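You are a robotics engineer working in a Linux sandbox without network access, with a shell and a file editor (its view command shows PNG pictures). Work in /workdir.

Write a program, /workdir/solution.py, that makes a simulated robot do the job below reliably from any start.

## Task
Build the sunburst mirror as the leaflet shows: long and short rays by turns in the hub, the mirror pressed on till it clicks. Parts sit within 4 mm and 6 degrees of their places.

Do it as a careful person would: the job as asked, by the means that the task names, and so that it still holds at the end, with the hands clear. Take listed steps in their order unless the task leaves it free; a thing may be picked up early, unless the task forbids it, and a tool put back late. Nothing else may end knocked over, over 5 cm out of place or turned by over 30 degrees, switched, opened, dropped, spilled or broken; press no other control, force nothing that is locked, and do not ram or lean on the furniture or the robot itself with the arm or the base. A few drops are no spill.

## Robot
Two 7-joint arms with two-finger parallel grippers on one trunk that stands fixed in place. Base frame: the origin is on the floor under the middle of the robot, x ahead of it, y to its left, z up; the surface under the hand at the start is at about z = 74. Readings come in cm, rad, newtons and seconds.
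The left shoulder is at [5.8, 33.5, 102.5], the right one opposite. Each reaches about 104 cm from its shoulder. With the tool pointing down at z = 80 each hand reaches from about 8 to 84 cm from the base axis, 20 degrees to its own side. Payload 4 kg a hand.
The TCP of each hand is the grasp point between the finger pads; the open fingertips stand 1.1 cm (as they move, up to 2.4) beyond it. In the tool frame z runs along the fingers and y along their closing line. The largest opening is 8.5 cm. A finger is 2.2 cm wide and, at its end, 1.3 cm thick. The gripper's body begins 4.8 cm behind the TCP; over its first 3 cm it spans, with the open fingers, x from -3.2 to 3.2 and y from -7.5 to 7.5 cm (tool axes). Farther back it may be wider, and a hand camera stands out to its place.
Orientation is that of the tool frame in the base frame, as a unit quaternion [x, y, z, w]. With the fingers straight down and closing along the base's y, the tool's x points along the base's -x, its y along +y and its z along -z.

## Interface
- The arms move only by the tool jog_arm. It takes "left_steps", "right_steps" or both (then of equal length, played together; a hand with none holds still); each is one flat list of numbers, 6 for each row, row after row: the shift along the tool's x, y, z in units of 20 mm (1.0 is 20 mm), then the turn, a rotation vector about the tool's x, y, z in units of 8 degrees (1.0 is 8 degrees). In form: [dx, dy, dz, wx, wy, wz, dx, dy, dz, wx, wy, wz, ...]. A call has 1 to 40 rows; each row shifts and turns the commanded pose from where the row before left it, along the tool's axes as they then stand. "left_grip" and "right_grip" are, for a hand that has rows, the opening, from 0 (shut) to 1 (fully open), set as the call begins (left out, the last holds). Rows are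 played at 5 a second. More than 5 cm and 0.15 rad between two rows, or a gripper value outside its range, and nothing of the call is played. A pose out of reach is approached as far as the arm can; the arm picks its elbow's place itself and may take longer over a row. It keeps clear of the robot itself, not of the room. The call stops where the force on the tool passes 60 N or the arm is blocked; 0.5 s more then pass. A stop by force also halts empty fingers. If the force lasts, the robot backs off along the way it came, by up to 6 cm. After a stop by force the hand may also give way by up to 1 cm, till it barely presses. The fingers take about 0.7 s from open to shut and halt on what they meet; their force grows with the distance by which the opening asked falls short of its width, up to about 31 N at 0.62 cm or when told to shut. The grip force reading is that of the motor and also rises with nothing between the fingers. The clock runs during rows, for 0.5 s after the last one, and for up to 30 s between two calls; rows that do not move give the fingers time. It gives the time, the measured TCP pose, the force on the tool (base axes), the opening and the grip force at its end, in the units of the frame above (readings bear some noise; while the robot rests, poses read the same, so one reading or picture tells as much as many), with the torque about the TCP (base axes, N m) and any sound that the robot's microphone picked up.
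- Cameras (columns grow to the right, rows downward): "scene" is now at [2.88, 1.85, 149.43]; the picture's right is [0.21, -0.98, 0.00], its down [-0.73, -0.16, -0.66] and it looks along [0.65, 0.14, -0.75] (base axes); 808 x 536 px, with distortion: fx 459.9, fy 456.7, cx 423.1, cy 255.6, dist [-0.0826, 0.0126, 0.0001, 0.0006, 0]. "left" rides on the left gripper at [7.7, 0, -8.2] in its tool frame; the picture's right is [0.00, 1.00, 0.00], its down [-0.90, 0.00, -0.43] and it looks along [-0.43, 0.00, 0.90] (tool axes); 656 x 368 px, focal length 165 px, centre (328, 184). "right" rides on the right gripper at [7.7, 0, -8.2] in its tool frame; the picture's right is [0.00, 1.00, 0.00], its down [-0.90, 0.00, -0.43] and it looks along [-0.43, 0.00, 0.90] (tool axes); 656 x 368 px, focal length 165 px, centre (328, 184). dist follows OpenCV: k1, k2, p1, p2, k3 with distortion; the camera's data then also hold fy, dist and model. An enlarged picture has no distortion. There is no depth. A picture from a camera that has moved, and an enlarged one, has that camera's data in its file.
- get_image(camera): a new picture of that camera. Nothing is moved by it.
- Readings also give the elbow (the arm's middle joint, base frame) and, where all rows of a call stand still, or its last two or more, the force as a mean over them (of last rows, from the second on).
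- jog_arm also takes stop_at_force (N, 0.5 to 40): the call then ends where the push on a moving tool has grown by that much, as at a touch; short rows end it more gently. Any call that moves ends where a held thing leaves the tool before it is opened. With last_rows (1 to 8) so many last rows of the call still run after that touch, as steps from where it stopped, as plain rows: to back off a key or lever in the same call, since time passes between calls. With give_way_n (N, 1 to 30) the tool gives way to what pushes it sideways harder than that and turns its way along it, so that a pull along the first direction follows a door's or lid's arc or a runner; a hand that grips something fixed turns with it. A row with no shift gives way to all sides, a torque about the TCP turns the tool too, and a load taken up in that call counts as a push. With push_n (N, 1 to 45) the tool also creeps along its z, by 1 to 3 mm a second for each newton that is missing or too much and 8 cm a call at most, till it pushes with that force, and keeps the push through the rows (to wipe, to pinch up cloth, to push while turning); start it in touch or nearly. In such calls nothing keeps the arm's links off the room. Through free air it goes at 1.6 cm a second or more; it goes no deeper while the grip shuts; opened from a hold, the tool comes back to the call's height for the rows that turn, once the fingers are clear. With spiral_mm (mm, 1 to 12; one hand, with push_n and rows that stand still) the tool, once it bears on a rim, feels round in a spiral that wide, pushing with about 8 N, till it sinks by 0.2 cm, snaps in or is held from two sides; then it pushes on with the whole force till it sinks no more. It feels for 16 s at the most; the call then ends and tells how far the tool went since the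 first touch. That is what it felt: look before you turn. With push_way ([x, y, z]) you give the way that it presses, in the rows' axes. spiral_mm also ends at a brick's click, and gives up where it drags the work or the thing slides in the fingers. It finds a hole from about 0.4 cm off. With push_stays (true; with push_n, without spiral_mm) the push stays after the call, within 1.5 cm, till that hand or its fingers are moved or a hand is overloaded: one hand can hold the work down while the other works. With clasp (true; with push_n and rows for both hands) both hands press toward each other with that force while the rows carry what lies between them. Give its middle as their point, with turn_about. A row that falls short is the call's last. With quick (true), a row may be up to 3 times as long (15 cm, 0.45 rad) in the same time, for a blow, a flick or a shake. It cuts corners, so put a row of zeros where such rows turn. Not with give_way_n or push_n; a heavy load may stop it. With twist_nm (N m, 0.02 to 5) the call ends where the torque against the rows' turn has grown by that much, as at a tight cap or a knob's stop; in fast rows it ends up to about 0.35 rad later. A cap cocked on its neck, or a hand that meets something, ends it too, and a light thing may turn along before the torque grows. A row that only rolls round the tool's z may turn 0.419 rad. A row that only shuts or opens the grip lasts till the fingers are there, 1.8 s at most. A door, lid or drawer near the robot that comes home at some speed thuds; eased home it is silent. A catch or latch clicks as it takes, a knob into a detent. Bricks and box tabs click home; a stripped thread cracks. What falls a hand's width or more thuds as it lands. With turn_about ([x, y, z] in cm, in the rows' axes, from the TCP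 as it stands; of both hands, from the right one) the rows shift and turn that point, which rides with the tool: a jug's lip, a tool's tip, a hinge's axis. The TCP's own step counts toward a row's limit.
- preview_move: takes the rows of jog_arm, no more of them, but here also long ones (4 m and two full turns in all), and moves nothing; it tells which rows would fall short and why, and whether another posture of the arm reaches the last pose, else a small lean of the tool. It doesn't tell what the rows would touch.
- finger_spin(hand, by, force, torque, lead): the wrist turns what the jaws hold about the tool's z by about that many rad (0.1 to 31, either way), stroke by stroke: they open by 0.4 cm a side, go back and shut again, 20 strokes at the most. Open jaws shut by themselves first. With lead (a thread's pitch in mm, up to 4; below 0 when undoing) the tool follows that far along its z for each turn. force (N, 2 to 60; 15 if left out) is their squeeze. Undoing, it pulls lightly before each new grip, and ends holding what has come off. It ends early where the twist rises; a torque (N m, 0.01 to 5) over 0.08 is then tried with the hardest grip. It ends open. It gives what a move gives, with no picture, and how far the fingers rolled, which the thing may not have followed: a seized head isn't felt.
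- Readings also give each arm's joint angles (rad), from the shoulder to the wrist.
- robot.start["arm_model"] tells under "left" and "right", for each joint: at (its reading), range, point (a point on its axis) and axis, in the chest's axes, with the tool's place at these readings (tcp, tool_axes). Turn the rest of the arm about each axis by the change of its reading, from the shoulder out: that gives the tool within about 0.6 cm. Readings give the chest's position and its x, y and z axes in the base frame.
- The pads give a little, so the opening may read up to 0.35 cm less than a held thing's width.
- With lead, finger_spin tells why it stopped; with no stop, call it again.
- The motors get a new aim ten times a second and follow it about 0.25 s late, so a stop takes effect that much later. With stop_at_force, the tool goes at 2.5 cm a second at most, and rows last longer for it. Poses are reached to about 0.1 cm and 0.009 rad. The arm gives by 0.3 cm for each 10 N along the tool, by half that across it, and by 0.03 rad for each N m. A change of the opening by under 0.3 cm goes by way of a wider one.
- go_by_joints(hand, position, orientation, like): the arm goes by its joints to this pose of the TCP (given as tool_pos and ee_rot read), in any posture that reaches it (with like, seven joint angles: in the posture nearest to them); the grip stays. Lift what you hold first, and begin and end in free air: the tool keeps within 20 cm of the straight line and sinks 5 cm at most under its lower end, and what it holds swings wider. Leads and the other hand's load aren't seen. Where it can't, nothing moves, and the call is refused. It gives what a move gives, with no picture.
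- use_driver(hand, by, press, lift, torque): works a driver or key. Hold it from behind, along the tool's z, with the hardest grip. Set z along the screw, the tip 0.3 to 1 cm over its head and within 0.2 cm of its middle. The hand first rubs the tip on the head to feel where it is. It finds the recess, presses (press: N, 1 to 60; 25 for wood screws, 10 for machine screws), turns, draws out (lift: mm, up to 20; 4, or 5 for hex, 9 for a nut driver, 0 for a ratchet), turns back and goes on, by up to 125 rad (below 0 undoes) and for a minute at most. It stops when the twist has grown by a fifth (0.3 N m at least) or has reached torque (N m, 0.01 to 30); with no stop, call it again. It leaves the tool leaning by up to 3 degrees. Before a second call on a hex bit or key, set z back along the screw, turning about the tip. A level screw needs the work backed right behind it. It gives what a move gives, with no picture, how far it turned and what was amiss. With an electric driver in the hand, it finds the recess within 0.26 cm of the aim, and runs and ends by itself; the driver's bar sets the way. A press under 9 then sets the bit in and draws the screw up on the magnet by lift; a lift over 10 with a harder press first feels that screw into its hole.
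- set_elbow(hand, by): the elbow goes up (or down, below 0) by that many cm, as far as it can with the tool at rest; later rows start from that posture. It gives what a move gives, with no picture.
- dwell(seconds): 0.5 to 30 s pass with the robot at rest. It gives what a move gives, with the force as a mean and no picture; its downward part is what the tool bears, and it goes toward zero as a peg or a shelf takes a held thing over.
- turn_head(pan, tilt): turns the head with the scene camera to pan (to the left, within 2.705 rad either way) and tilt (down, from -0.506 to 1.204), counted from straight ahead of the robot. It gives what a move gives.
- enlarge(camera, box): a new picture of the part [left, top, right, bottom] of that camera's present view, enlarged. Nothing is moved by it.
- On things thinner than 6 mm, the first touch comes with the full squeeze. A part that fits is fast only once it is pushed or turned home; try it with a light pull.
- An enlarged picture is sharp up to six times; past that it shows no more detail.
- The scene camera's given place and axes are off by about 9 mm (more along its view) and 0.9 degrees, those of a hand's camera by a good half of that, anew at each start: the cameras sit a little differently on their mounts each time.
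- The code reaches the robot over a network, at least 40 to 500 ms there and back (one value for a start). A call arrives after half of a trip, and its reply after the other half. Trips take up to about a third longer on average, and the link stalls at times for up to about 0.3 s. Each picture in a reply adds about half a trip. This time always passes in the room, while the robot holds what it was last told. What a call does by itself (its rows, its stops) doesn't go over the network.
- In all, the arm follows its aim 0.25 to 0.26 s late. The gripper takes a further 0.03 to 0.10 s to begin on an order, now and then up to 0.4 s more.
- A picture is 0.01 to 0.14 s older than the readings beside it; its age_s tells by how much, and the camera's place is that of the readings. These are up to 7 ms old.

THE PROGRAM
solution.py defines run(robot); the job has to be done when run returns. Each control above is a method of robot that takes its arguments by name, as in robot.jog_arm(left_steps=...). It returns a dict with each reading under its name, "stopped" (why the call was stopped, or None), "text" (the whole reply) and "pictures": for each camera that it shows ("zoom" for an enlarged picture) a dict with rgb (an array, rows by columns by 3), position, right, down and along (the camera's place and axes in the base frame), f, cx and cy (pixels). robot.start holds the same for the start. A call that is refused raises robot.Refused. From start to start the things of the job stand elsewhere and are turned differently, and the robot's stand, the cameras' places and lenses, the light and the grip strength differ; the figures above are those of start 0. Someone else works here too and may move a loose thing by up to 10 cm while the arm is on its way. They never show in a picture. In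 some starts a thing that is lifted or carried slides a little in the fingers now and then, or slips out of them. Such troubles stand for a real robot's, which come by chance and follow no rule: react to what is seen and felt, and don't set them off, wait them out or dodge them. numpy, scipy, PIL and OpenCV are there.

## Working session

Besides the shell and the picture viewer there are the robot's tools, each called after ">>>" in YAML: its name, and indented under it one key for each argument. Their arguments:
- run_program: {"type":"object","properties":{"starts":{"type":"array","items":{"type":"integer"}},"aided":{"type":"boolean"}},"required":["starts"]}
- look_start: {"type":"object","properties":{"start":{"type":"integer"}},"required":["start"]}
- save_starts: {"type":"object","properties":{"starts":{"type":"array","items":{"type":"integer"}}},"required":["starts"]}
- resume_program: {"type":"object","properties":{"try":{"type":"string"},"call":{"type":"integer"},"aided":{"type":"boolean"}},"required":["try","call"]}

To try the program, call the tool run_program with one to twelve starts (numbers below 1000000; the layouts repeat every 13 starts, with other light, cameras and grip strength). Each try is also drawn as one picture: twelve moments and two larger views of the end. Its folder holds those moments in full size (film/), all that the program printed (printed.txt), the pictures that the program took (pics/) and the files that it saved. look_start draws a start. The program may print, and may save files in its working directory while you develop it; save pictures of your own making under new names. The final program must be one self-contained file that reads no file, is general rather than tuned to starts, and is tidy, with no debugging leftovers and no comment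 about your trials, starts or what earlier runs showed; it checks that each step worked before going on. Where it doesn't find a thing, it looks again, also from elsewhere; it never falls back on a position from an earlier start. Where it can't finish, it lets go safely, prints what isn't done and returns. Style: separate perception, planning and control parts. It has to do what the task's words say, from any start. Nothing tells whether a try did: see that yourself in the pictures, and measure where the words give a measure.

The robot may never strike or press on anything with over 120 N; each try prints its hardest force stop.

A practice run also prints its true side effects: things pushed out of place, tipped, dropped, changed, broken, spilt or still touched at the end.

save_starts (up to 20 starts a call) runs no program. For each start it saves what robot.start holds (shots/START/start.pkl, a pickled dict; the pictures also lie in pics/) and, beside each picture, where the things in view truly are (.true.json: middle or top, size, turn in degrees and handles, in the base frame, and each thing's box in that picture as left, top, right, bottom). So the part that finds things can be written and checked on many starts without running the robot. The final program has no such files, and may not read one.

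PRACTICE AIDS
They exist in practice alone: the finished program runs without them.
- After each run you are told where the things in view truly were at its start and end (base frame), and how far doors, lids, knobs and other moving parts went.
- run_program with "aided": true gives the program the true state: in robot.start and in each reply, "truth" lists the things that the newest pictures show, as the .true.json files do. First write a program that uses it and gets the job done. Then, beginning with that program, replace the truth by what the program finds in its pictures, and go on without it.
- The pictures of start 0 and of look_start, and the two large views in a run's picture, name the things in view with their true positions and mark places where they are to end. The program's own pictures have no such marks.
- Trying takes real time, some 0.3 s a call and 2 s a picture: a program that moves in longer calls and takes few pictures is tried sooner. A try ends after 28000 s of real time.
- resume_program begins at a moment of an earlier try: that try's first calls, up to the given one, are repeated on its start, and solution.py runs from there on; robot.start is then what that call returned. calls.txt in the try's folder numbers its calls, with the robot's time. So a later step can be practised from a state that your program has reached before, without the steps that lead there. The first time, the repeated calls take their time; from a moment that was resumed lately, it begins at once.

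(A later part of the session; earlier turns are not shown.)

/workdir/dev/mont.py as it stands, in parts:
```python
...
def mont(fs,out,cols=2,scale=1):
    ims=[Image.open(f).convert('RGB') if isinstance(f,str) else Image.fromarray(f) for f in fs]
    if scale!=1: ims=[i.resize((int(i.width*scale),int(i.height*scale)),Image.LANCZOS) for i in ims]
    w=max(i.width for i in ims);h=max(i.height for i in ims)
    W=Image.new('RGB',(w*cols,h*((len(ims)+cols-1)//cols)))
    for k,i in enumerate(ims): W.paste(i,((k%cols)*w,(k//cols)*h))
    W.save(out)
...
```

```bash
cd /workdir; cat > /tmp/a.py <<'E'
import sys; sys.path.insert(0,'/workdir/dev')
from util import *; from mont import mont
ims=[]
for s in (1,9,5,6):
    S=pickle.load(open(f'runs/006_start{s}/shots.pkl','rb'))
    ims+=[S[2]['pic']['rgb'][:430],S[1]['pic']['rgb'][:430]]
mont(ims,'/tmp/m0.png',2,0.9)
E
python3 /tmp/a.py
```

```text
(no output)
```

View /tmp/m0.png

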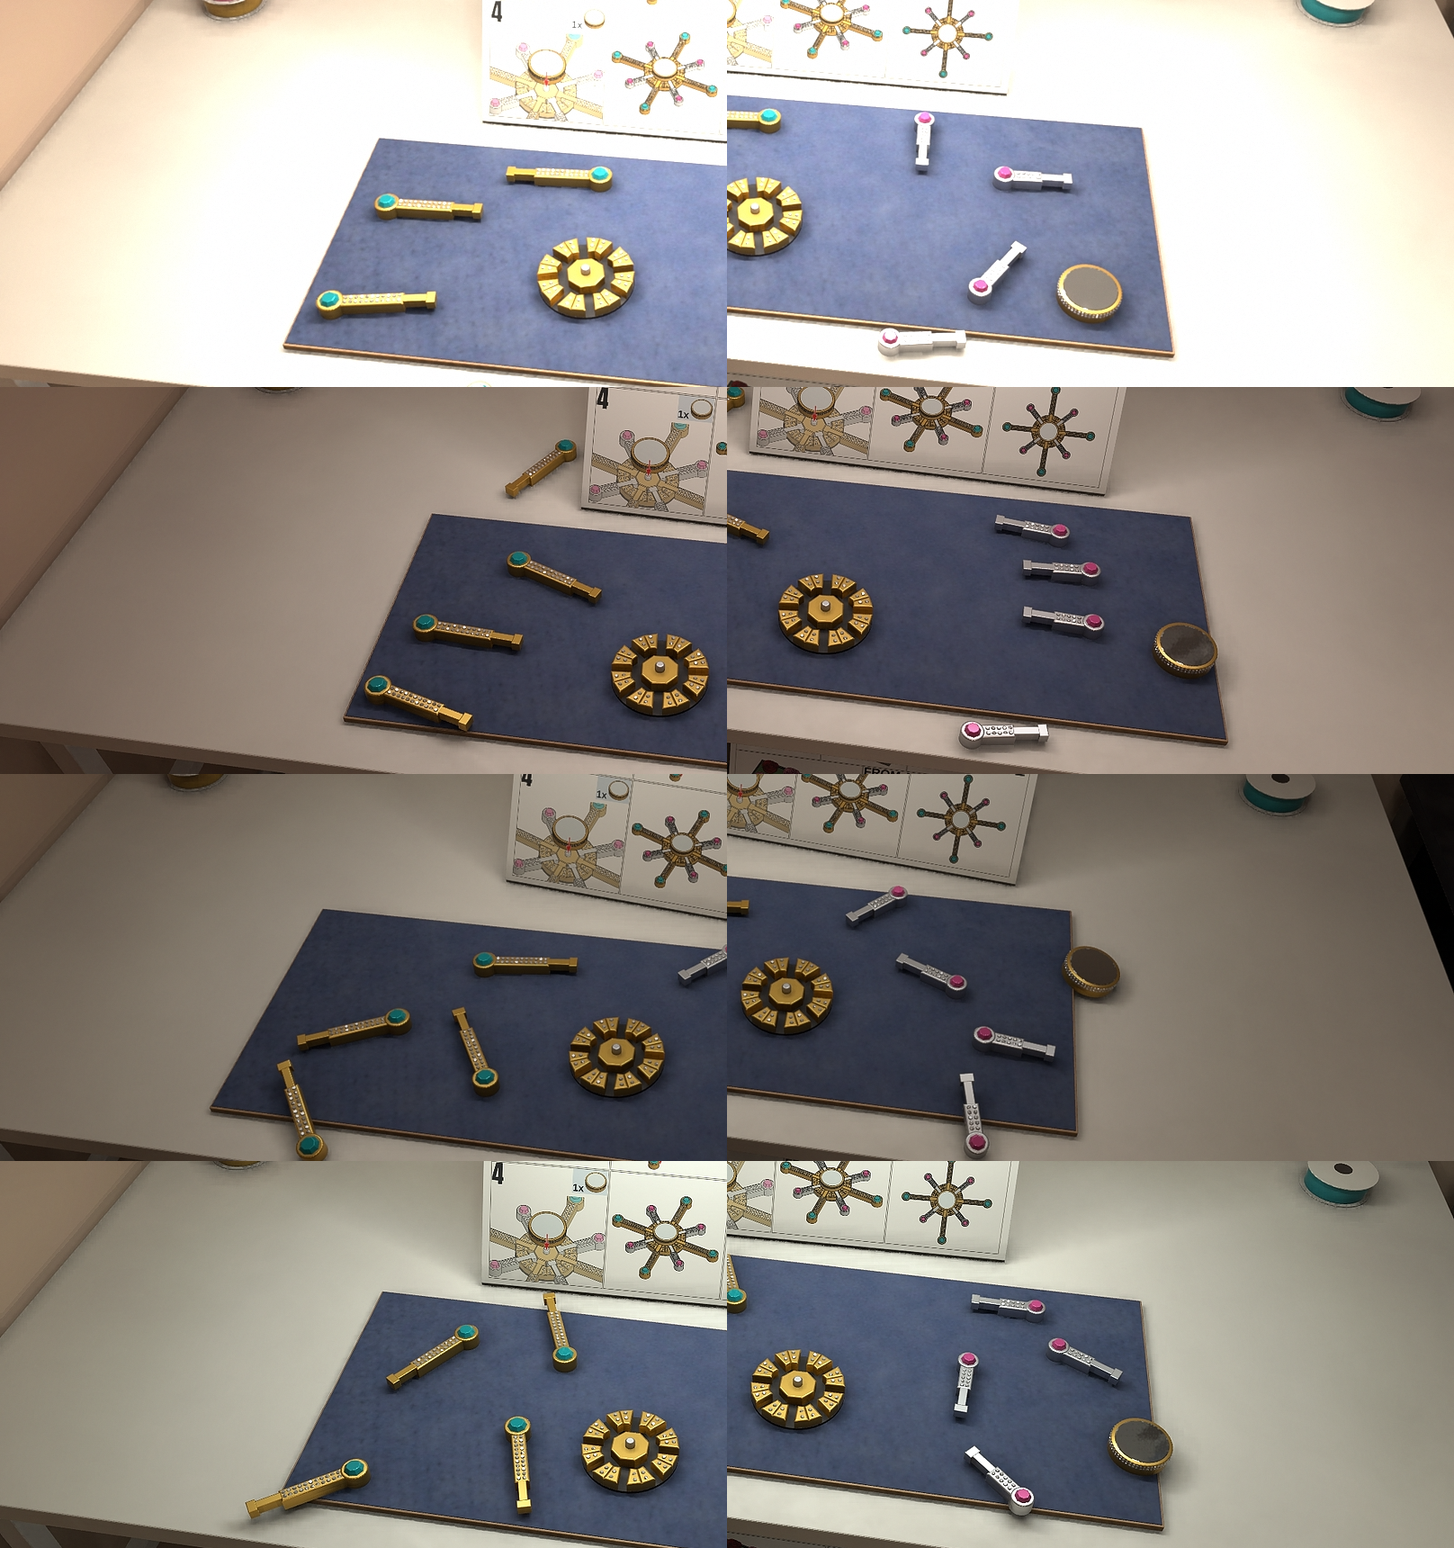

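```bash
mkdir -p /workdir/src; cd /workdir/src; cat > a_model.py <<'E'
"""Builds the sunburst mirror: four long rays, four short rays, then the mirror.

The file has five parts: geometry and part models, perception, planning, control and the
job itself.  Lengths are in cm, angles in rad and poses are 4 x 4 matrices in the base frame.
"""
import itertools
from dataclasses import dataclass

import cv2
import numpy as np
from scipy.optimize import least_squares
from scipy.spatial.transform import Rotation

# ======================================================================================
# Geometry and part models
# ======================================================================================

DEG = np.pi / 180
UP = np.array([0.0, 0.0, 1.0])

TABLE_Z = 74.0
BOARD_Z = 74.8
BOARD_HALF = np.array([15.0, 34.0])

SLOT_ANGLE = 45 * DEG
SEAT_RADIUS = 1.9       # from the hub's axis to the tail end of a seated ray
HUB_TOP = 1.5           # top of the hub's blocks, on which the mirror comes to rest
PEG_TOP = 2.2
TALLEST = 2.3           # nothing that lies on the board is higher


def make_pose(position=(0, 0, 0), turn=(0, 0, 0)):
    """Pose from a position and a rotation vector."""
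    pose = np.eye(4)
    pose[:3, :3] = Rotation.from_rotvec(turn).as_matrix()
    pose[:3, 3] = position
    return pose


def level_pose(x, y, z, yaw):
    return make_pose((x, y, z), (0, 0, yaw))


def shifted(pose, offset):
    return make_pose(offset) @ pose


def inverse(pose):
    return np.linalg.inv(pose)


def transform(pose, points):
    return np.asarray(points, float) @ pose[:3, :3].T + pose[:3, 3]


def turn_of(pose):
    return Rotation.from_matrix(pose[:3, :3]).as_rotvec()


def yaw_of(pose):
    return np.arctan2(pose[1, 0], pose[0, 0])


def tilt_of(pose):
    return np.arccos(np.clip(pose[2, 2], -1, 1))


def wrap(angle, period=2 * np.pi):
    return (angle + period / 2) % period - period / 2


def norm(vectors):
    return np.linalg.norm(vectors, axis=-1)


def circle(radius, corners, centre=(0, 0), phase=0.0):
    angles = phase + np.arange(corners) * 2 * np.pi / corners
    return np.asarray(centre) + radius * np.c_[np.cos(angles), np.sin(angles)]


def bar(x0, x1, half_width):
    return np.array([[x0, -half_width], [x1, -half_width], [x1, half_width], [x0, half_width]])


def at_height(polygon, z):
    return np.c_[polygon, np.full(len(polygon), z)]


def prism(polygon, bottom, top, chamfer):
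    """Corners of an upright convex prism with a chamfered top; the polygon runs anticlockwise."""
    edges = np.roll(polygon, -1, 0) - polygon
    after = np.c_[edges[:, 1], -edges[:, 0]] / norm(edges)[:, None]
    before = np.roll(after, 1, 0)
    inner = polygon - chamfer * (after + before) / (1 + (after * before).sum(1))[:, None]
    return np.vstack([at_height(polygon, bottom), at_height(polygon, top - chamfer),
                      at_height(inner, top)])


def stone(centre, z, radius=0.185, table=0.1, height=0.13, corners=10):
    return np.vstack([at_height(circle(radius, corners, centre), z),
                      at_height(circle(table, corners, centre), z + height)])


@dataclass(frozen=True, eq=False)
class Shape:
    """A part as convex pieces; its underside is at z = 0."""
    name: str
    solids: list        # pieces that make up its silhouette
    marks: list         # pieces seen against the part itself
    stones: list        # small marks that show only in close views
    middle: np.ndarray
    discs: np.ndarray   # footprint, as rows of x, radius and height
    radius: float       # half of its greatest extent


def hub_shape():
    half_block = np.array([[2.77, 0.46], [4.77, 0.46], [4.43, 1.835], [2.77, 1.147]])
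    solids = [prism(circle(1.947, 8, phase=SLOT_ANGLE / 2), 0.38, HUB_TOP, 0.12)]
    stones = []
    for slot in range(8):
        turn = level_pose(0, 0, 0, slot * SLOT_ANGLE)
        for side in (1, -1):
            block = prism((half_block * [1, side])[::side], 0.38, HUB_TOP, 0.12)
            solids.append(transform(turn, block))
            stones += [transform(turn, stone((x, side * y), HUB_TOP, 0.175))
                       for x, y in ((3.468, 0.962), (4.147, 1.147))]
    peg = prism(circle(0.46, 16), HUB_TOP, PEG_TOP, 0.15)
    return Shape("hub", solids, [peg], stones, np.array([0, 0, 1.0]),
                 np.array([[0, 4.8, 1.65], [0, 0.5, PEG_TOP]]), 4.8)


def ray_shape(name, length, head_radius, stone_rows):
    """A ray runs along x: foot, neck, body and the round head with its gem."""
    head = length - head_radius
    solids = [prism(bar(-0.02, 0.82, 0.66), 0.4, 1.4, 0.05),
              prism(bar(0.7, 3.1, 0.42), 0.4, 1.4, 0.05),
              prism(bar(3.0, head, 0.7), 0, 1.4, 0.12),
              prism(circle(head_radius + 0.01, 28, (head, 0)), 0, 1.5, 0.15)]
    gem = stone((head, 0), 1.5, 0.745 * head_radius, 0.455 * head_radius, 0.44, 8)
    stones = [stone((3.4 + 0.52 * row, y), 1.4) for row in range(stone_rows) for y in (-0.275, 0.275)]
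    discs = [[x, 0.75, 1.55] for x in np.arange(0.5, head - 1, 0.7)] + [[head, head_radius, 2.0]]
    return Shape(name, solids, [gem], stones, np.array([length / 2, 0, 0.7]), np.array(discs),
                 length / 2)


def mirror_shape():
    glass = at_height(circle(2.6, 40), 1.6)
    return Shape("mirror", [prism(circle(2.9, 40), 0, 1.6, 0.15)], [glass], [],
                 np.array([0, 0, 0.8]), np.array([[0, 2.95, 1.6]]), 2.9)


HUB = hub_shape()
LONG = ray_shape("long ray", 11.4, 1.3, 11)
SHORT = ray_shape("short ray", 8.0, 1.1, 5)
MIRROR = mirror_shape()
RAYS = (LONG, SHORT)
KIT = {HUB: 1, LONG: 4, SHORT: 4, MIRROR: 1}


@dataclass(eq=False)
class Part:
    shape: Shape
    pose: np.ndarray
    score: float = 0.0      # share of the model's outline that the pictures bear out

    @property
    def middle(self):
        return transform(self.pose, self.shape.middle)

    @property
    def head(self):
        """Middle of a ray's head; for a round part, its middle."""
        return transform(self.pose, [self.shape.discs[-1, 0], 0, self.shape.middle[2]])

    def pieces(self):
        return [transform(self.pose, piece) for piece in self.shape.solids + self.shape.marks]

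    def footprint(self):
        """Rows of x, y, top and radius of upright cylinders that cover the part."""
        x, radius, height = self.shape.discs.T
        centres = transform(self.pose, np.c_[x, 0 * x, height / 2])
        return np.c_[centres[:, :2], centres[:, 2] + height / 2, radius]
E
cat > b_perception.py <<'E'


# ======================================================================================
# Perception
# ======================================================================================

def spread(along, across, height, roll, pitch, yaw):
    """How far a part may be from its expected pose, in its own axes (cm and degrees)."""
    return np.array([along, across, height, roll * DEG, pitch * DEG, yaw * DEG])


FLAT = spread(3, 3, 0.01, 0.05, 0.05, 30)
LYING = spread(3, 3, 0.4, 3, 5, 30)
HELD = spread(1, 0.1, 0.4, 1.5, 8, 1.5)
MOUNT_SPREAD = spread(0.4, 0.4, 0.6, 0.6, 0.6, 0.6)
GOOD_SCORE = 0.55


def camera_pose(picture):
    """The camera's pose as the robot gives it."""
    pose = np.eye(4)
    axes = np.c_[picture["right"], picture["down"], picture["along"]]
    pose[:3, :3] = Rotation.from_matrix(axes).as_matrix()
    pose[:3, 3] = picture["position"]
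    return pose


class View:
    """An undistorted picture with its camera; `mount` corrects the camera's given pose."""

    def __init__(self, picture, mount, hidden=()):
        self.given = camera_pose(picture)
        self.mount = mount
        self.hidden = list(hidden)      # convex pieces that block the view
        self.focal = picture["f"]
        self.centre = np.array([picture["cx"], picture["cy"]])
        smooth = cv2.GaussianBlur(picture["rgb"].astype(np.float32), (0, 0), 0.6)
        red, green, blue = np.moveaxis(np.log(smooth + 12), 2, 0)
        # Warmth, greenness and brightness: ratios, so that they hardly depend on the light.
        self.colour = np.dstack([red - blue, green - (red + blue) / 2, 0.15 * (red + green + blue)])
        self.size = np.array(self.colour.shape[1::-1])

    @property
    def mount(self):
        return inverse(self.given) @ self.pose

    @mount.setter
    def mount(self, mount):
        self.pose = self.given @ mount

    def local(self, points):
        return (np.asarray(points) - self.pose[:3, 3]) @ self.pose[:3, :3]

    def project(self, points):
        local = self.local(points)
        return self.centre + self.focal * local[..., :2] / np.maximum(local[..., 2:], 0.5)

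    def scale(self, point):
        """Pixels for each cm at that point."""
        return self.focal / max(self.local(point)[2], 1.0)

    def along_sight(self, point, z):
        """The point at height z that lies on the same line of sight."""
        eye = self.pose[:3, 3]
        return eye + (point - eye) * (z - eye[2]) / (point[2] - eye[2])

    def contains(self, pixels, margin=4):
        return ((pixels > margin) & (pixels < self.size - margin)).all(-1)

    def sample(self, pixels):
        pixels = (pixels - 0.5).astype(np.float32)
        return cv2.remap(self.colour, pixels[..., 0], pixels[..., 1], cv2.INTER_LINEAR,
                         borderMode=cv2.BORDER_REPLICATE)

    def cover(self, pieces):
        """Mask of the pixels that these convex pieces fill."""
        mask = np.zeros(self.size[::-1], np.uint8)
        for piece in pieces:
            hull = cv2.convexHull(self.project(piece).astype(np.float32))
            cv2.fillConvexPoly(mask, np.round((hull - 0.5) * 16).astype(np.int32), 1, shift=4)
        return mask


class TopMap:
    """A view redrawn as seen from straight above, true for things at height z."""
    STEP = 0.125

    def __init__(self, view, area, z):
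        (x0, y0), (x1, y1) = area
        x, y = np.meshgrid(np.arange(x0, x1, self.STEP), np.arange(y0, y1, self.STEP))
        self.origin, self.z = np.array([x0, y0]), z
        pixels = view.project(np.dstack([x, y, np.full_like(x, z)]))
        colour = view.sample(pixels) * view.contains(pixels, 0)[..., None]
        warmth, green = colour[..., 0], colour[..., 1]
        self.gold = (np.clip((warmth - 0.45) / 0.3, 0, 1) * (green > 0)).astype(np.float32)
        self.felt = (warmth < -0.15) & (np.abs(green) < 0.2)
        self.gems = {LONG: (green > 0.17) & (warmth < -0.2), SHORT: green < -0.25}

    def point(self, cell):
        return np.r_[self.origin + np.asarray(cell) * self.STEP, self.z]

    def blobs(self, mask, least, most):
        """Middles of the patches of a mask whose area lies between least and most."""
        mask = cv2.morphologyEx(mask.astype(np.uint8), cv2.MORPH_CLOSE, np.ones((5, 5), np.uint8))
        found = []
        for contour in cv2.findContours(mask, cv2.RETR_EXTERNAL, cv2.CHAIN_APPROX_NONE)[0]:
            moments = cv2.moments(cv2.convexHull(contour))
            if least < moments["m00"] * self.STEP ** 2 < most:
                found.append(self.point(np.array([moments["m10"], moments["m01"]]) / moments["m00"]))
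        return found

    def gold_rings(self, bands, count):
        """The best places for a pattern of rings, given as (inner, outer, weight of gold)."""
        reach = int(max(band[1] for band in bands) / self.STEP)
        radius = np.hypot(*np.mgrid[-reach:reach + 1, -reach:reach + 1]) * self.STEP
        kernel = np.zeros(radius.shape, np.float32)
        for inner, outer, weight in bands:
            ring = (radius >= inner) & (radius < outer)
            kernel[ring] = weight / ring.sum()
        response = cv2.filter2D(self.gold, -1, kernel, borderType=cv2.BORDER_CONSTANT)
        found = []
        for _ in range(count):
            _, best, _, cell = cv2.minMaxLoc(response)
            if best > 0.15:
                found.append(self.point(cell))
                cv2.circle(response, cell, int(1.2 / self.STEP), 0, -1)
        return found


def outline(part, view, blocked=None, fine=True):
    """Points on the part's visible outline, with their pixels and outward normals."""
    shape = part.shape
    close = fine and view.scale(part.middle) > 17
    pieces = [transform(part.pose, piece)
              for piece in shape.solids + shape.marks + (shape.stones if close else [])]
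    points, normals, is_solid = [], [], []
    for index, corners in enumerate(pieces):
        pixels = view.project(corners)
        start = cv2.convexHull(pixels.astype(np.float32), returnPoints=False)[:, 0]
        end = np.roll(start, -1)
        edges = pixels[end] - pixels[start]
        lengths = norm(edges) + 1e-9
        run = np.r_[0, np.cumsum(lengths)]
        count = int(np.clip(run[-1] / 3, 6, 160))
        where = (np.arange(count) + 0.5) * run[-1] / count
        edge = np.searchsorted(run, where) - 1
        share = ((where - run[edge]) / lengths[edge])[:, None]
        points.append(corners[start[edge]] * (1 - share) + corners[end[edge]] * share)
        normals.append(np.c_[edges[edge, 1], -edges[edge, 0]] / lengths[edge, None])
        is_solid.append(np.full(count, index < len(shape.solids)))
    points, normals, is_solid = np.vstack(points), np.vstack(normals), np.concatenate(is_solid)
    pixels = view.project(points)
    keep = view.contains(pixels)
    column, row = np.clip(pixels + 2 * normals, 0, view.size - 1).astype(int).T
    keep &= ~is_solid | (view.cover(pieces[:len(shape.solids) + len(shape.marks)])[row, column] == 0)
    if blocked is not None:
        keep &= blocked[row, column] == 0
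    return points[keep], pixels[keep], normals[keep]


def find_edges(view, pixels, normals, reach):
    """Offset and strength of the best colour edge within `reach` pixels along each normal."""
    steps = np.arange(-np.ceil(2 * reach) - 3, np.ceil(2 * reach) + 4) / 2
    line = pixels[:, None] + normals[:, None] * steps[:, None]
    aside = (normals[:, ::-1] * [1, -1])[:, None]
    profile = (view.sample(line + aside) + view.sample(line - aside)) / 2
    strength, steps = norm(profile[:, 4:] - profile[:, :-4]), steps[2:-2]
    best = np.argmax((strength * np.exp(-0.5 * (steps / reach) ** 2))[:, 1:-1], 1) + 1
    before, peak, after = (strength[np.arange(len(best)), best + k] for k in (-1, 0, 1))
    bend = np.minimum(before - 2 * peak + after, -1e-6)
    return steps[best] + 0.5 * np.clip((before - after) / (2 * bend), -1, 1), peak


def agreement(part, view, blocked=None, slack=0.05, fine=True):
    """Share of the part's outline at which the picture has an edge, within `slack` cm."""
    _, pixels, normals = outline(part, view, blocked, fine)
    if len(pixels) < 25:
        return 0.0
    slack = max(slack * view.scale(part.middle), 0.9)
    offset, strength = find_edges(view, pixels, normals, 2.5 * slack)
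    return float(np.mean(np.clip((strength - 0.04) / 0.12, 0, 1) / (1 + (offset / slack / 1.5) ** 4)))


def blocked_pixels(view, others):
    pieces = view.hidden + [piece for other in others for piece in other.pieces()]
    return cv2.dilate(view.cover(pieces), np.ones((3, 3), np.uint8)) if pieces else None


def fit(guess, views, sigma, reach=0.5, others=(), mount_sigma=None):
    """Moves a part's model till its outline lies on the edges in the views.

    `sigma` ties the pose to the guess and `reach` is the first search distance.  With
    `mount_sigma` the mount that the views share is corrected along with the pose.
    """
    shape, pivot = guess.shape, make_pose(guess.shape.middle)
    part, change = Part(shape, guess.pose), np.zeros(12)
    prior = 1 / np.r_[sigma, np.full(6, 1e-6) if mount_sigma is None else mount_sigma] ** 2
    first_mount = views[0].mount
    blocked = [blocked_pixels(view, others) for view in views]
    rounds = max(int(np.log(reach / 0.07) / np.log(1.45)), 0) + 3
    for distance in reach / 1.45 ** np.arange(rounds):
        matrix, vector = np.diag(prior), -prior * change
        for view, mask in zip(views, blocked):
            points, pixels, normals = outline(part, view, mask, fine=distance < 0.2)
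            if len(points) < 10:
                continue
            scale = view.scale(part.middle)
            search = max(max(distance, 0.08) * scale, 1.8)
            offset, strength = find_edges(view, pixels, normals, search)
            local = view.local(points)
            slope = np.c_[normals, -(normals * local[:, :2]).sum(1) / local[:, 2]] * view.focal / local[:, 2:]
            pull = slope @ view.pose[:3, :3].T @ part.pose[:3, :3]
            lever = transform(inverse(part.pose), points) - shape.middle
            jacobian = np.c_[pull, np.cross(lever, pull), -slope, -np.cross(local, slope)]
            weight = np.minimum(strength / 0.25, 1) / (1 + (2 * offset / search) ** 2) / search ** 2
            matrix += jacobian.T @ (jacobian * weight[:, None])
            vector += jacobian.T @ (weight * offset)
        step = np.linalg.solve(matrix, vector)
        change += step
        part.pose = guess.pose @ pivot @ make_pose(change[:3], change[3:6]) @ inverse(pivot)
        if mount_sigma is not None:
            for view in views:
                view.mount = first_mount @ make_pose(change[6:9], change[9:])
    part.score = min(agreement(part, view, mask) for view, mask in zip(views, blocked))
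    return part


def best_of(parts):
    return max(parts, key=lambda part: part.score)


def ray_by_head(shape, head, yaw, rise=0.0):
    """A ray with the top of its head at that point and its tail raised by `rise`."""
    pose = make_pose(head, (0, 0, yaw)) @ make_pose(turn=(0, rise, 0))
    return Part(shape, pose @ make_pose((-shape.discs[-1, 0], 0, -1.7)))


def find_rays(view, top, shape):
    """Rays of one kind that show their gem: on the board, on the table or across the edge."""
    found = []
    for gem in top.blobs(top.gems[shape], 0.7, 6.0):
        head = view.along_sight(gem, BOARD_Z + 1.7)
        yaws = np.arange(0, 360, 6) * DEG
        scores = [agreement(ray_by_head(shape, head, yaw), view, slack=0.2, fine=False) for yaw in yaws]
        peaks = [k for k in np.argsort(scores)[::-1]
                 if scores[k] >= max(scores[k - 1], scores[(k + 1) % len(yaws)])][:3]
        ray = best_of(fit(ray_by_head(shape, head, yaws[k]), [view], LYING) for k in peaks)
        slope = 0.8 / shape.radius
        others = [fit(ray_by_head(shape, view.along_sight(gem, z + 1.7), yaw_of(ray.pose), rise),
                      [view], LYING)
                  for z, rise in ((TABLE_Z, 0), (TABLE_Z + 0.2, 1.2 * slope), (BOARD_Z + 0.4, -slope))]
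        found.append(best_of([ray] + others))
    return found


def find_hub(view, top, others=()):
    found = []
    for point in top.gold_rings([(3.0, 4.6, 1.0), (5.8, 6.8, -0.7)], 2):
        guesses = [Part(HUB, level_pose(*point[:2], BOARD_Z, yaw)) for yaw in np.arange(0, 45, 7.5) * DEG]
        found.append(best_of(fit(guess, [view], spread(3, 3, 0.4, 1.5, 1.5, 30), others=others)
                             for guess in guesses))
    return found


def find_mirror(view, top):
    found = []
    for point in top.gold_rings([(2.55, 2.95, 1.0), (0, 2.2, -1.0), (3.9, 4.6, -0.2)], 4):
        guesses = [Part(MIRROR, level_pose(*view.along_sight(point, z + 1.6)[:2], z, 0))
                   for z in (BOARD_Z, BOARD_Z + HUB_TOP)]
        found.append(best_of(fit(guess, [view], spread(3, 3, 0.4, 5, 5, 0.1)) for guess in guesses))
    return found


def distinct(parts, count):
    """The best-scoring parts that are not the same thing seen twice."""
    chosen = []
    for part in sorted(parts, key=lambda part: -part.score):
        if part.score > GOOD_SCORE and all(norm(part.head - other.head) > 1.7 for other in chosen):
            chosen.append(part)
    return chosen[:count]


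def find_parts(view, area, shapes):
    """All parts of these kinds that a view shows within an area ((x0, y0), (x1, y1))."""
    top = TopMap(view, area, BOARD_Z + HUB_TOP)
    found = []
    for shape in RAYS:
        if shape in shapes:
            found += distinct(find_rays(view, top, shape), KIT[shape])
    if MIRROR in shapes:
        found += distinct(find_mirror(view, top), 1)
    if HUB in shapes:
        found += distinct(find_hub(view, top, found), 1)
    return found


def find_board(view, area):
    """Pose of the felt board, with x along its short side, or None."""
    top = TopMap(view, area, BOARD_Z)
    felt = cv2.morphologyEx(top.felt.astype(np.uint8), cv2.MORPH_OPEN, np.ones((15, 15), np.uint8))
    contours = cv2.findContours(felt, cv2.RETR_EXTERNAL, cv2.CHAIN_APPROX_SIMPLE)[0]
    if not contours:
        return None
    cell, size, angle = cv2.minAreaRect(max(contours, key=cv2.contourArea))
    if np.abs(np.sort(size) * top.STEP / 2 - BOARD_HALF).max() > 2.5:
        return None
    return level_pose(*top.point(cell), wrap(angle * DEG + (size[0] > size[1]) * np.pi / 2, np.pi))
E
cd ..; cat > dev/lib.py <<'E'
import sys,glob; sys.path.insert(0,'/workdir/dev')
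from util import loadpic; from mont import mont
import pickle,json,time
from PIL import Image
for f in sorted(glob.glob('/workdir/src/[a-e]_*.py')): exec(compile(open(f).read(),f,'exec'))
np.set_printoptions(precision=2,suppress=True,linewidth=200)
NAMES={HUB:'sunburst hub',LONG:'long ray',SHORT:'short ray',MIRROR:'round mirror'}
def overlay(pic,view,parts,k=2):
    im=cv2.resize(pic['rgb'],None,fx=k,fy=k,interpolation=cv2.INTER_CUBIC)
    for p in parts:
        for u,v in outline(p,view,blocked_pixels(view,[]))[1]: cv2.circle(im,(int(u*k),int(v*k)),0 if k<2 else 1,(0,255,0),-1)
    return im
def desc(p): return f"{p.shape.name} {p.middle} ypr {Rotation.from_matrix(p.pose[:3,:3]).as_euler('ZYX',degrees=True).round(1)} s={p.score:.2f}"
E
cat > dev/t_survey.py <<'E'
exec(open('/workdir/dev/lib.py').read())
for s in (0,1,2,4,5,6,7,8,9,10,11,12):
    S=pickle.load(open(f'runs/006_start{s}/shots.pkl','rb')); T=S[0]['truth']; t0=time.time()
    good={k:[] for k in KIT}; bad={k:[0] for k in KIT}; seen=set()
    for sh in S[1:]:
        v=View(sh['pic'],np.eye(4)); top=TopMap(v,((44,-50),(102,70)),76.3)
        for p in find_rays(v,top,LONG)+find_rays(v,top,SHORT)+find_hub(v,top)+find_mirror(v,top):
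            c=[(norm(np.array(t['centre'])[:2]-p.middle[:2]),i,t) for i,t in enumerate(T) if t['name']==NAMES[p.shape]]
            d,i,t=min(c); dy=abs(wrap(yaw_of(p.pose)-t['yaw']*DEG,SLOT_ANGLE if p.shape is HUB else 2*np.pi))/DEG*(p.shape is not MIRROR)
            if d<3.5 and dy<6: good[p.shape].append(round(p.score,2)); seen|={i} if p.score>GOOD_SCORE else set()
            else: bad[p.shape].append(round(p.score,2)); (p.score>.5) and print('   bad',desc(p))
    print(s,len(seen),[(k.name,min(good[k],default=0),max(bad[k])) for k in KIT],round(time.time()-t0,1))
E
python3 dev/t_survey.py
```

```text
   bad short ray [44.37 14.78 75.5 ] ypr [44.3 15.4 -0.5] s=0.50
   bad short ray [43.1   3.93 75.36] ypr [ 62.5 -13.9   0.1] s=0.58
0 10 [('hub', 0.91, 0), ('long ray', 0.89, 0), ('short ray', 0.6, 0.58), ('mirror', 0.85, 0.31)] 6.1
   bad short ray [42.43 13.11 75.52] ypr [15.1 14.8  1.1] s=0.59
1 9 [('hub', 0.46, 0.35), ('long ray', 0.78, 0), ('short ray', 0.66, 0.59), ('mirror', 0.8, 0.46)] 5.6
   bad long ray [83.92 16.84 75.54] ypr [-116.9    2.8    0.2] s=0.92
   bad short ray [46.12  6.85 74.64] ypr [-105.2    0.7    1.5] s=0.54
   bad short ray [ 59.09 -20.38  75.58] ypr [-96.3  -1.1  -0.7] s=0.95
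   bad short ray [ 65.54 -21.4   75.46] ypr [-65.7   1.7  -0. ] s=0.77
   bad short ray [ 78.5  -22.15  74.76] ypr [-68.3  -2.8   0.3] s=0.76
   bad short ray [ 86.74 -24.14  75.52] ypr [-168.     2.5    0.1] s=0.61
   bad long ray [75.86 30.42 75.58] ypr [-111.8    3.1   -0.6] s=0.90
   bad long ray [60.49 18.   74.78] ypr [-171.9    4.3    1.7] s=0.91
   bad long ray [83.91 16.84 75.55] ypr [-116.6    3.3    0.2] s=0.93
   bad short ray [45.21  7.49 75.59] ypr [38.5 14.8  0.1] s=0.55
   bad short ray [46.09  6.85 74.65] ypr [-107.4    0.2   -0.7] s=0.51
2 3 [('hub', 0.62, 0.32), ('long ray', 0.89, 0.93), ('short ray', 0, 0.95), ('mirror', 0.64, 0.46)] 6.4
   bad short ray [44.51 16.03 75.46] ypr [-70.6  -1.7  -0.7] s=0.53
4 10 [('hub', 0.34, 0), ('long ray', 0.9, 0), ('short ray', 0.62, 0.53), ('mirror', 0.81, 0.3)] 4.7
   bad short ray [42.74 15.92 75.63] ypr [41.6 14.1  1. ] s=0.59
5 10 [('hub', 0.69, 0.36), ('long ray', 0.86, 0), ('short ray', 0.66, 0.59), ('mirror', 0.66, 0.43)] 5.2
   bad long ray [74.31 24.34 75.49] ypr [-64.7   1.4  -0.7] s=0.90
   bad short ray [43.12 12.46 75.61] ypr [38.7 14.6  0.5] s=0.58
6 10 [('hub', 0.75, 0), ('long ray', 0.9, 0.9), ('short ray', 0.76, 0.58), ('mirror', 0.84, 0.49)] 5.3
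7 10 [('hub', 0.81, 0), ('long ray', 0.89, 0), ('short ray', 0.64, 0.48), ('mirror', 0.82, 0.43)] 5.1
   bad long ray [80.56 52.66 74.41] ypr [137.5  -1.3   2.5] s=0.87
8 9 [('hub', 0.9, 0.38), ('long ray', 0.9, 0.87), ('short ray', 0.67, 0), ('mirror', 0.84, 0.42)] 5.2
   bad long ray [98.5  20.94 74.68] ypr [68.6 -0.  -0. ] s=0.52
   bad short ray [45.72  8.24 75.49] ypr [-99.9  14.9   1.4] s=0.52
   bad short ray [53.73 -9.29 75.39] ypr [109.4  -2.4   1.3] s=0.59
   bad short ray [44.86  8.92 75.59] ypr [60.1 14.2  0.6] s=0.53
   bad short ray [43.77  7.4  75.57] ypr [34.9 16.  -0.5] s=0.58
   bad short ray [42.43  6.47 75.54] ypr [-21.4  14.9  -1. ] s=0.67
9 9 [('hub', 0.78, 0), ('long ray', 0.92, 0.52), ('short ray', 0.81, 0.67), ('mirror', 0.84, 0.45)] 8.3
   bad short ray [42.31  8.19 75.6 ] ypr [37.3 15.7 -0.2] s=0.66
10 10 [('hub', 0.77, 0), ('long ray', 0.84, 0), ('short ray', 0.64, 0.66), ('mirror', 0.87, 0.43)] 6.5
   bad hub [74.54 19.58 75.79] ypr [10.  -0.1  0.2] s=0.63
   bad long ray [68.33 36.97 75.6 ] ypr [87.  -2.2 -0.1] s=0.94
   bad long ray [77.24 41.62 75.56] ypr [-82.6   3.4   0.2] s=0.93
   bad long ray [85.74 25.87 75.5 ] ypr [80.1 -1.6  0.1] s=0.94
   bad short ray [42.43 10.01 75.49] ypr [ 4.4 14.7 -0.1] s=0.63
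   bad short ray [41.98  6.04 75.64] ypr [-5.3 11.3  0.9] s=0.50
   bad short ray [55.35  0.2  75.51] ypr [122.3   1.3  -0.4] s=0.67
11 7 [('hub', 0.62, 0.63), ('long ray', 0.93, 0.94), ('short ray', 0.72, 0.67), ('mirror', 0.86, 0.49)] 6.8
   bad short ray [45.23  6.37 75.58] ypr [-94.2  -0.8  -0.6] s=0.50
   bad short ray [45.08  7.23 75.45] ypr [40.7 17.   0.6] s=0.59
12 10 [('hub', 0.79, 0.28), ('long ray', 0.87, 0), ('short ray', 0.8, 0.59), ('mirror', 0.4, 0.42)] 7.6
```

```bash
cd /workdir && ls -la . src dev runs | head -80 && cat src/a_model.py
```

```text
.:
total 40
drwxr-xr-x  8 agent agent 4096 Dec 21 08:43 .
drwxr-xr-x 22 root  root  4096 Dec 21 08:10 ..
drwxr-xr-x  2 agent agent 4096 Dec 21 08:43 dev
drwxr-xr-x  2 agent agent 4096 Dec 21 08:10 pics
drwxr-xr-x 18 agent agent 4096 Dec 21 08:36 runs
drwxr-xr-x 15 agent agent 4096 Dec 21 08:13 shots
-rw-r--r--  1 agent agent 5114 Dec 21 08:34 solution.py
drwxr-xr-x  2 agent agent 4096 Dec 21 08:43 src
drwxr-xr-x  3 agent agent 4096 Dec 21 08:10 start0

dev:
total 36
drwxr-xr-x 2 agent agent 4096 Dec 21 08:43 .
drwxr-xr-x 8 agent agent 4096 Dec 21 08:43 ..
-rw-r--r-- 1 agent agent  797 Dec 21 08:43 lib.py
-rw-r--r-- 1 agent agent  563 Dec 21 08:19 mont.py
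-rw-r--r-- 1 agent agent 4095 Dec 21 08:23 probe_lib.py
-rw-r--r-- 1 agent agent 7545 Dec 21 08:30 shapefit.py
-rw-r--r-- 1 agent agent 1012 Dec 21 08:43 t_survey.py
-rw-r--r-- 1 agent agent 1319 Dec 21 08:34 util.py

runs:
total 72
drwxr-xr-x 18 agent agent 4096 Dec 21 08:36 .
drwxr-xr-x  8 agent agent 4096 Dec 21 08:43 ..
drwxr-xr-x  3 agent agent 4096 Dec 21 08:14 002_start11
drwxr-xr-x  4 agent agent 4096 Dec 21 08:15 003_start11
drwxr-xr-x  4 agent agent 4096 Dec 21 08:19 004_start3
drwxr-xr-x  4 agent agent 4096 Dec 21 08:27 005_start3
drwxr-xr-x  4 agent agent 4096 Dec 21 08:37 006_start0
drwxr-xr-x  4 agent agent 4096 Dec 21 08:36 006_start1
drwxr-xr-x  4 agent agent 4096 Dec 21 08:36 006_start10
drwxr-xr-x  4 agent agent 4096 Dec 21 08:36 006_start11
drwxr-xr-x  4 agent agent 4096 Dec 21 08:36 006_start12
drwxr-xr-x  4 agent agent 4096 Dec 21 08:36 006_start2
drwxr-xr-x  4 agent agent 4096 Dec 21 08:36 006_start4
drwxr-xr-x  4 agent agent 4096 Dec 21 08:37 006_start5
drwxr-xr-x  4 agent agent 4096 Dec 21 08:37 006_start6
drwxr-xr-x  4 agent agent 4096 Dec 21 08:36 006_start7
drwxr-xr-x  4 agent agent 4096 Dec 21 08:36 006_start8
drwxr-xr-x  4 agent agent 4096 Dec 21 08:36 006_start9

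src:
total 32
drwxr-xr-x 2 agent agent  4096 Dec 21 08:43 .
drwxr-xr-x 8 agent agent  4096 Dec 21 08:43 ..
-rw-r--r-- 1 agent agent  6412 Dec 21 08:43 a_model.py
-rw-r--r-- 1 agent agent 14357 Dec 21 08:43 b_perception.py
"""Builds the sunburst mirror: four long rays, four short rays, then the mirror.

The file has five parts: geometry and part models, perception, planning, control and the
job itself.  Lengths are in cm, angles in rad and poses are 4 x 4 matrices in the base frame.
"""
import itertools
from dataclasses import dataclass

import cv2
import numpy as np
from scipy.optimize import least_squares
from scipy.spatial.transform import Rotation

# ======================================================================================
# Geometry and part models
# ======================================================================================

DEG = np.pi / 180
UP = np.array([0.0, 0.0, 1.0])

TABLE_Z = 74.0
BOARD_Z = 74.8
BOARD_HALF = np.array([15.0, 34.0])

SLOT_ANGLE = 45 * DEG
SEAT_RADIUS = 1.9       # from the hub's axis to the tail end of a seated ray
HUB_TOP = 1.5           # top of the hub's blocks, on which the mirror comes to rest
PEG_TOP = 2.2
TALLEST = 2.3           # nothing that lies on the board is higher


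def make_pose(position=(0, 0, 0), turn=(0, 0, 0)):
    """Pose from a position and a rotation vector."""
    pose = np.eye(4)
    pose[:3, :3] = Rotation.from_rotvec(turn).as_matrix()
    pose[:3, 3] = position
    return pose


def level_pose(x, y, z, yaw):
    return make_pose((x, y, z), (0, 0, yaw))


def shifted(pose, offset):
    return make_pose(offset) @ pose


def inverse(pose):
    return np.linalg.inv(pose)


def transform(pose, points):
    return np.asarray(points, float) @ pose[:3, :3].T + pose[:3, 3]


def turn_of(pose):
    return Rotation.from_matrix(pose[:3, :3]).as_rotvec()


def yaw_of(pose):
    return np.arctan2(pose[1, 0], pose[0, 0])


def tilt_of(pose):
    return np.arccos(np.clip(pose[2, 2], -1, 1))


def wrap(angle, period=2 * np.pi):
    return (angle + period / 2) % period - period / 2


def norm(vectors):
    return np.linalg.norm(vectors, axis=-1)


def circle(radius, corners, centre=(0, 0), phase=0.0):
    angles = phase + np.arange(corners) * 2 * np.pi / corners
    return np.asarray(centre) + radius * np.c_[np.cos(angles), np.sin(angles)]


def bar(x0, x1, half_width):
    return np.array([[x0, -half_width], [x1, -half_width], [x1, half_width], [x0, half_width]])


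def at_height(polygon, z):
    return np.c_[polygon, np.full(len(polygon), z)]


def prism(polygon, bottom, top, chamfer):
    """Corners of an upright convex prism with a chamfered top; the polygon runs anticlockwise."""
    edges = np.roll(polygon, -1, 0) - polygon
    after = np.c_[edges[:, 1], -edges[:, 0]] / norm(edges)[:, None]
    before = np.roll(after, 1, 0)
    inner = polygon - chamfer * (after + before) / (1 + (after * before).sum(1))[:, None]
    return np.vstack([at_height(polygon, bottom), at_height(polygon, top - chamfer),
                      at_height(inner, top)])


def stone(centre, z, radius=0.185, table=0.1, height=0.13, corners=10):
    return np.vstack([at_height(circle(radius, corners, centre), z),
                      at_height(circle(table, corners, centre), z + height)])


@dataclass(frozen=True, eq=False)
class Shape:
    """A part as convex pieces; its underside is at z = 0."""
    name: str
    solids: list        # pieces that make up its silhouette
    marks: list         # pieces seen against the part itself
    stones: list        # small marks that show only in close views
    middle: np.ndarray
    discs: np.ndarray   # footprint, as rows of x, radius and height
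    radius: float       # half of its greatest extent


def hub_shape():
    half_block = np.array([[2.77, 0.46], [4.77, 0.46], [4.43, 1.835], [2.77, 1.147]])
    solids = [prism(circle(1.947, 8, phase=SLOT_ANGLE / 2), 0.38, HUB_TOP, 0.12)]
    stones = []
    for slot in range(8):
        turn = level_pose(0, 0, 0, slot * SLOT_ANGLE)
        for side in (1, -1):
            block = prism((half_block * [1, side])[::side], 0.38, HUB_TOP, 0.12)
            solids.append(transform(turn, block))
            stones += [transform(turn, stone((x, side * y), HUB_TOP, 0.175))
                       for x, y in ((3.468, 0.962), (4.147, 1.147))]
    peg = prism(circle(0.46, 16), HUB_TOP, PEG_TOP, 0.15)
    return Shape("hub", solids, [peg], stones, np.array([0, 0, 1.0]),
                 np.array([[0, 4.8, 1.65], [0, 0.5, PEG_TOP]]), 4.8)


def ray_shape(name, length, head_radius, stone_rows):
    """A ray runs along x: foot, neck, body and the round head with its gem."""
    head = length - head_radius
    solids = [prism(bar(-0.02, 0.82, 0.66), 0.4, 1.4, 0.05),
              prism(bar(0.7, 3.1, 0.42), 0.4, 1.4, 0.05),
              prism(bar(3.0, head, 0.7), 0, 1.4, 0.12),
              prism(circle(head_radius + 0.01, 28, (head, 0)), 0, 1.5, 0.15)]
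    gem = stone((head, 0), 1.5, 0.745 * head_radius, 0.455 * head_radius, 0.44, 8)
    stones = [stone((3.4 + 0.52 * row, y), 1.4) for row in range(stone_rows) for y in (-0.275, 0.275)]
    discs = [[x, 0.75, 1.55] for x in np.arange(0.5, head - 1, 0.7)] + [[head, head_radius, 2.0]]
    return Shape(name, solids, [gem], stones, np.array([length / 2, 0, 0.7]), np.array(discs),
                 length / 2)


def mirror_shape():
    glass = at_height(circle(2.6, 40), 1.6)
    return Shape("mirror", [prism(circle(2.9, 40), 0, 1.6, 0.15)], [glass], [],
                 np.array([0, 0, 0.8]), np.array([[0, 2.95, 1.6]]), 2.9)


HUB = hub_shape()
LONG = ray_shape("long ray", 11.4, 1.3, 11)
SHORT = ray_shape("short ray", 8.0, 1.1, 5)
MIRROR = mirror_shape()
RAYS = (LONG, SHORT)
KIT = {HUB: 1, LONG: 4, SHORT: 4, MIRROR: 1}


@dataclass(eq=False)
class Part:
    shape: Shape
    pose: np.ndarray
    score: float = 0.0      # share of the model's outline that the pictures bear out

    @property
    def middle(self):
        return transform(self.pose, self.shape.middle)

    @property
    def head(self):
        """Middle of a ray's head; for a round part, its middle."""
        return transform(self.pose, [self.shape.discs[-1, 0], 0, self.shape.middle[2]])

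    def pieces(self):
        return [transform(self.pose, piece) for piece in self.shape.solids + self.shape.marks]

    def footprint(self):
        """Rows of x, y, top and radius of upright cylinders that cover the part."""
        x, radius, height = self.shape.discs.T
        centres = transform(self.pose, np.c_[x, 0 * x, height / 2])
        return np.c_[centres[:, :2], centres[:, 2] + height / 2, radius]
```

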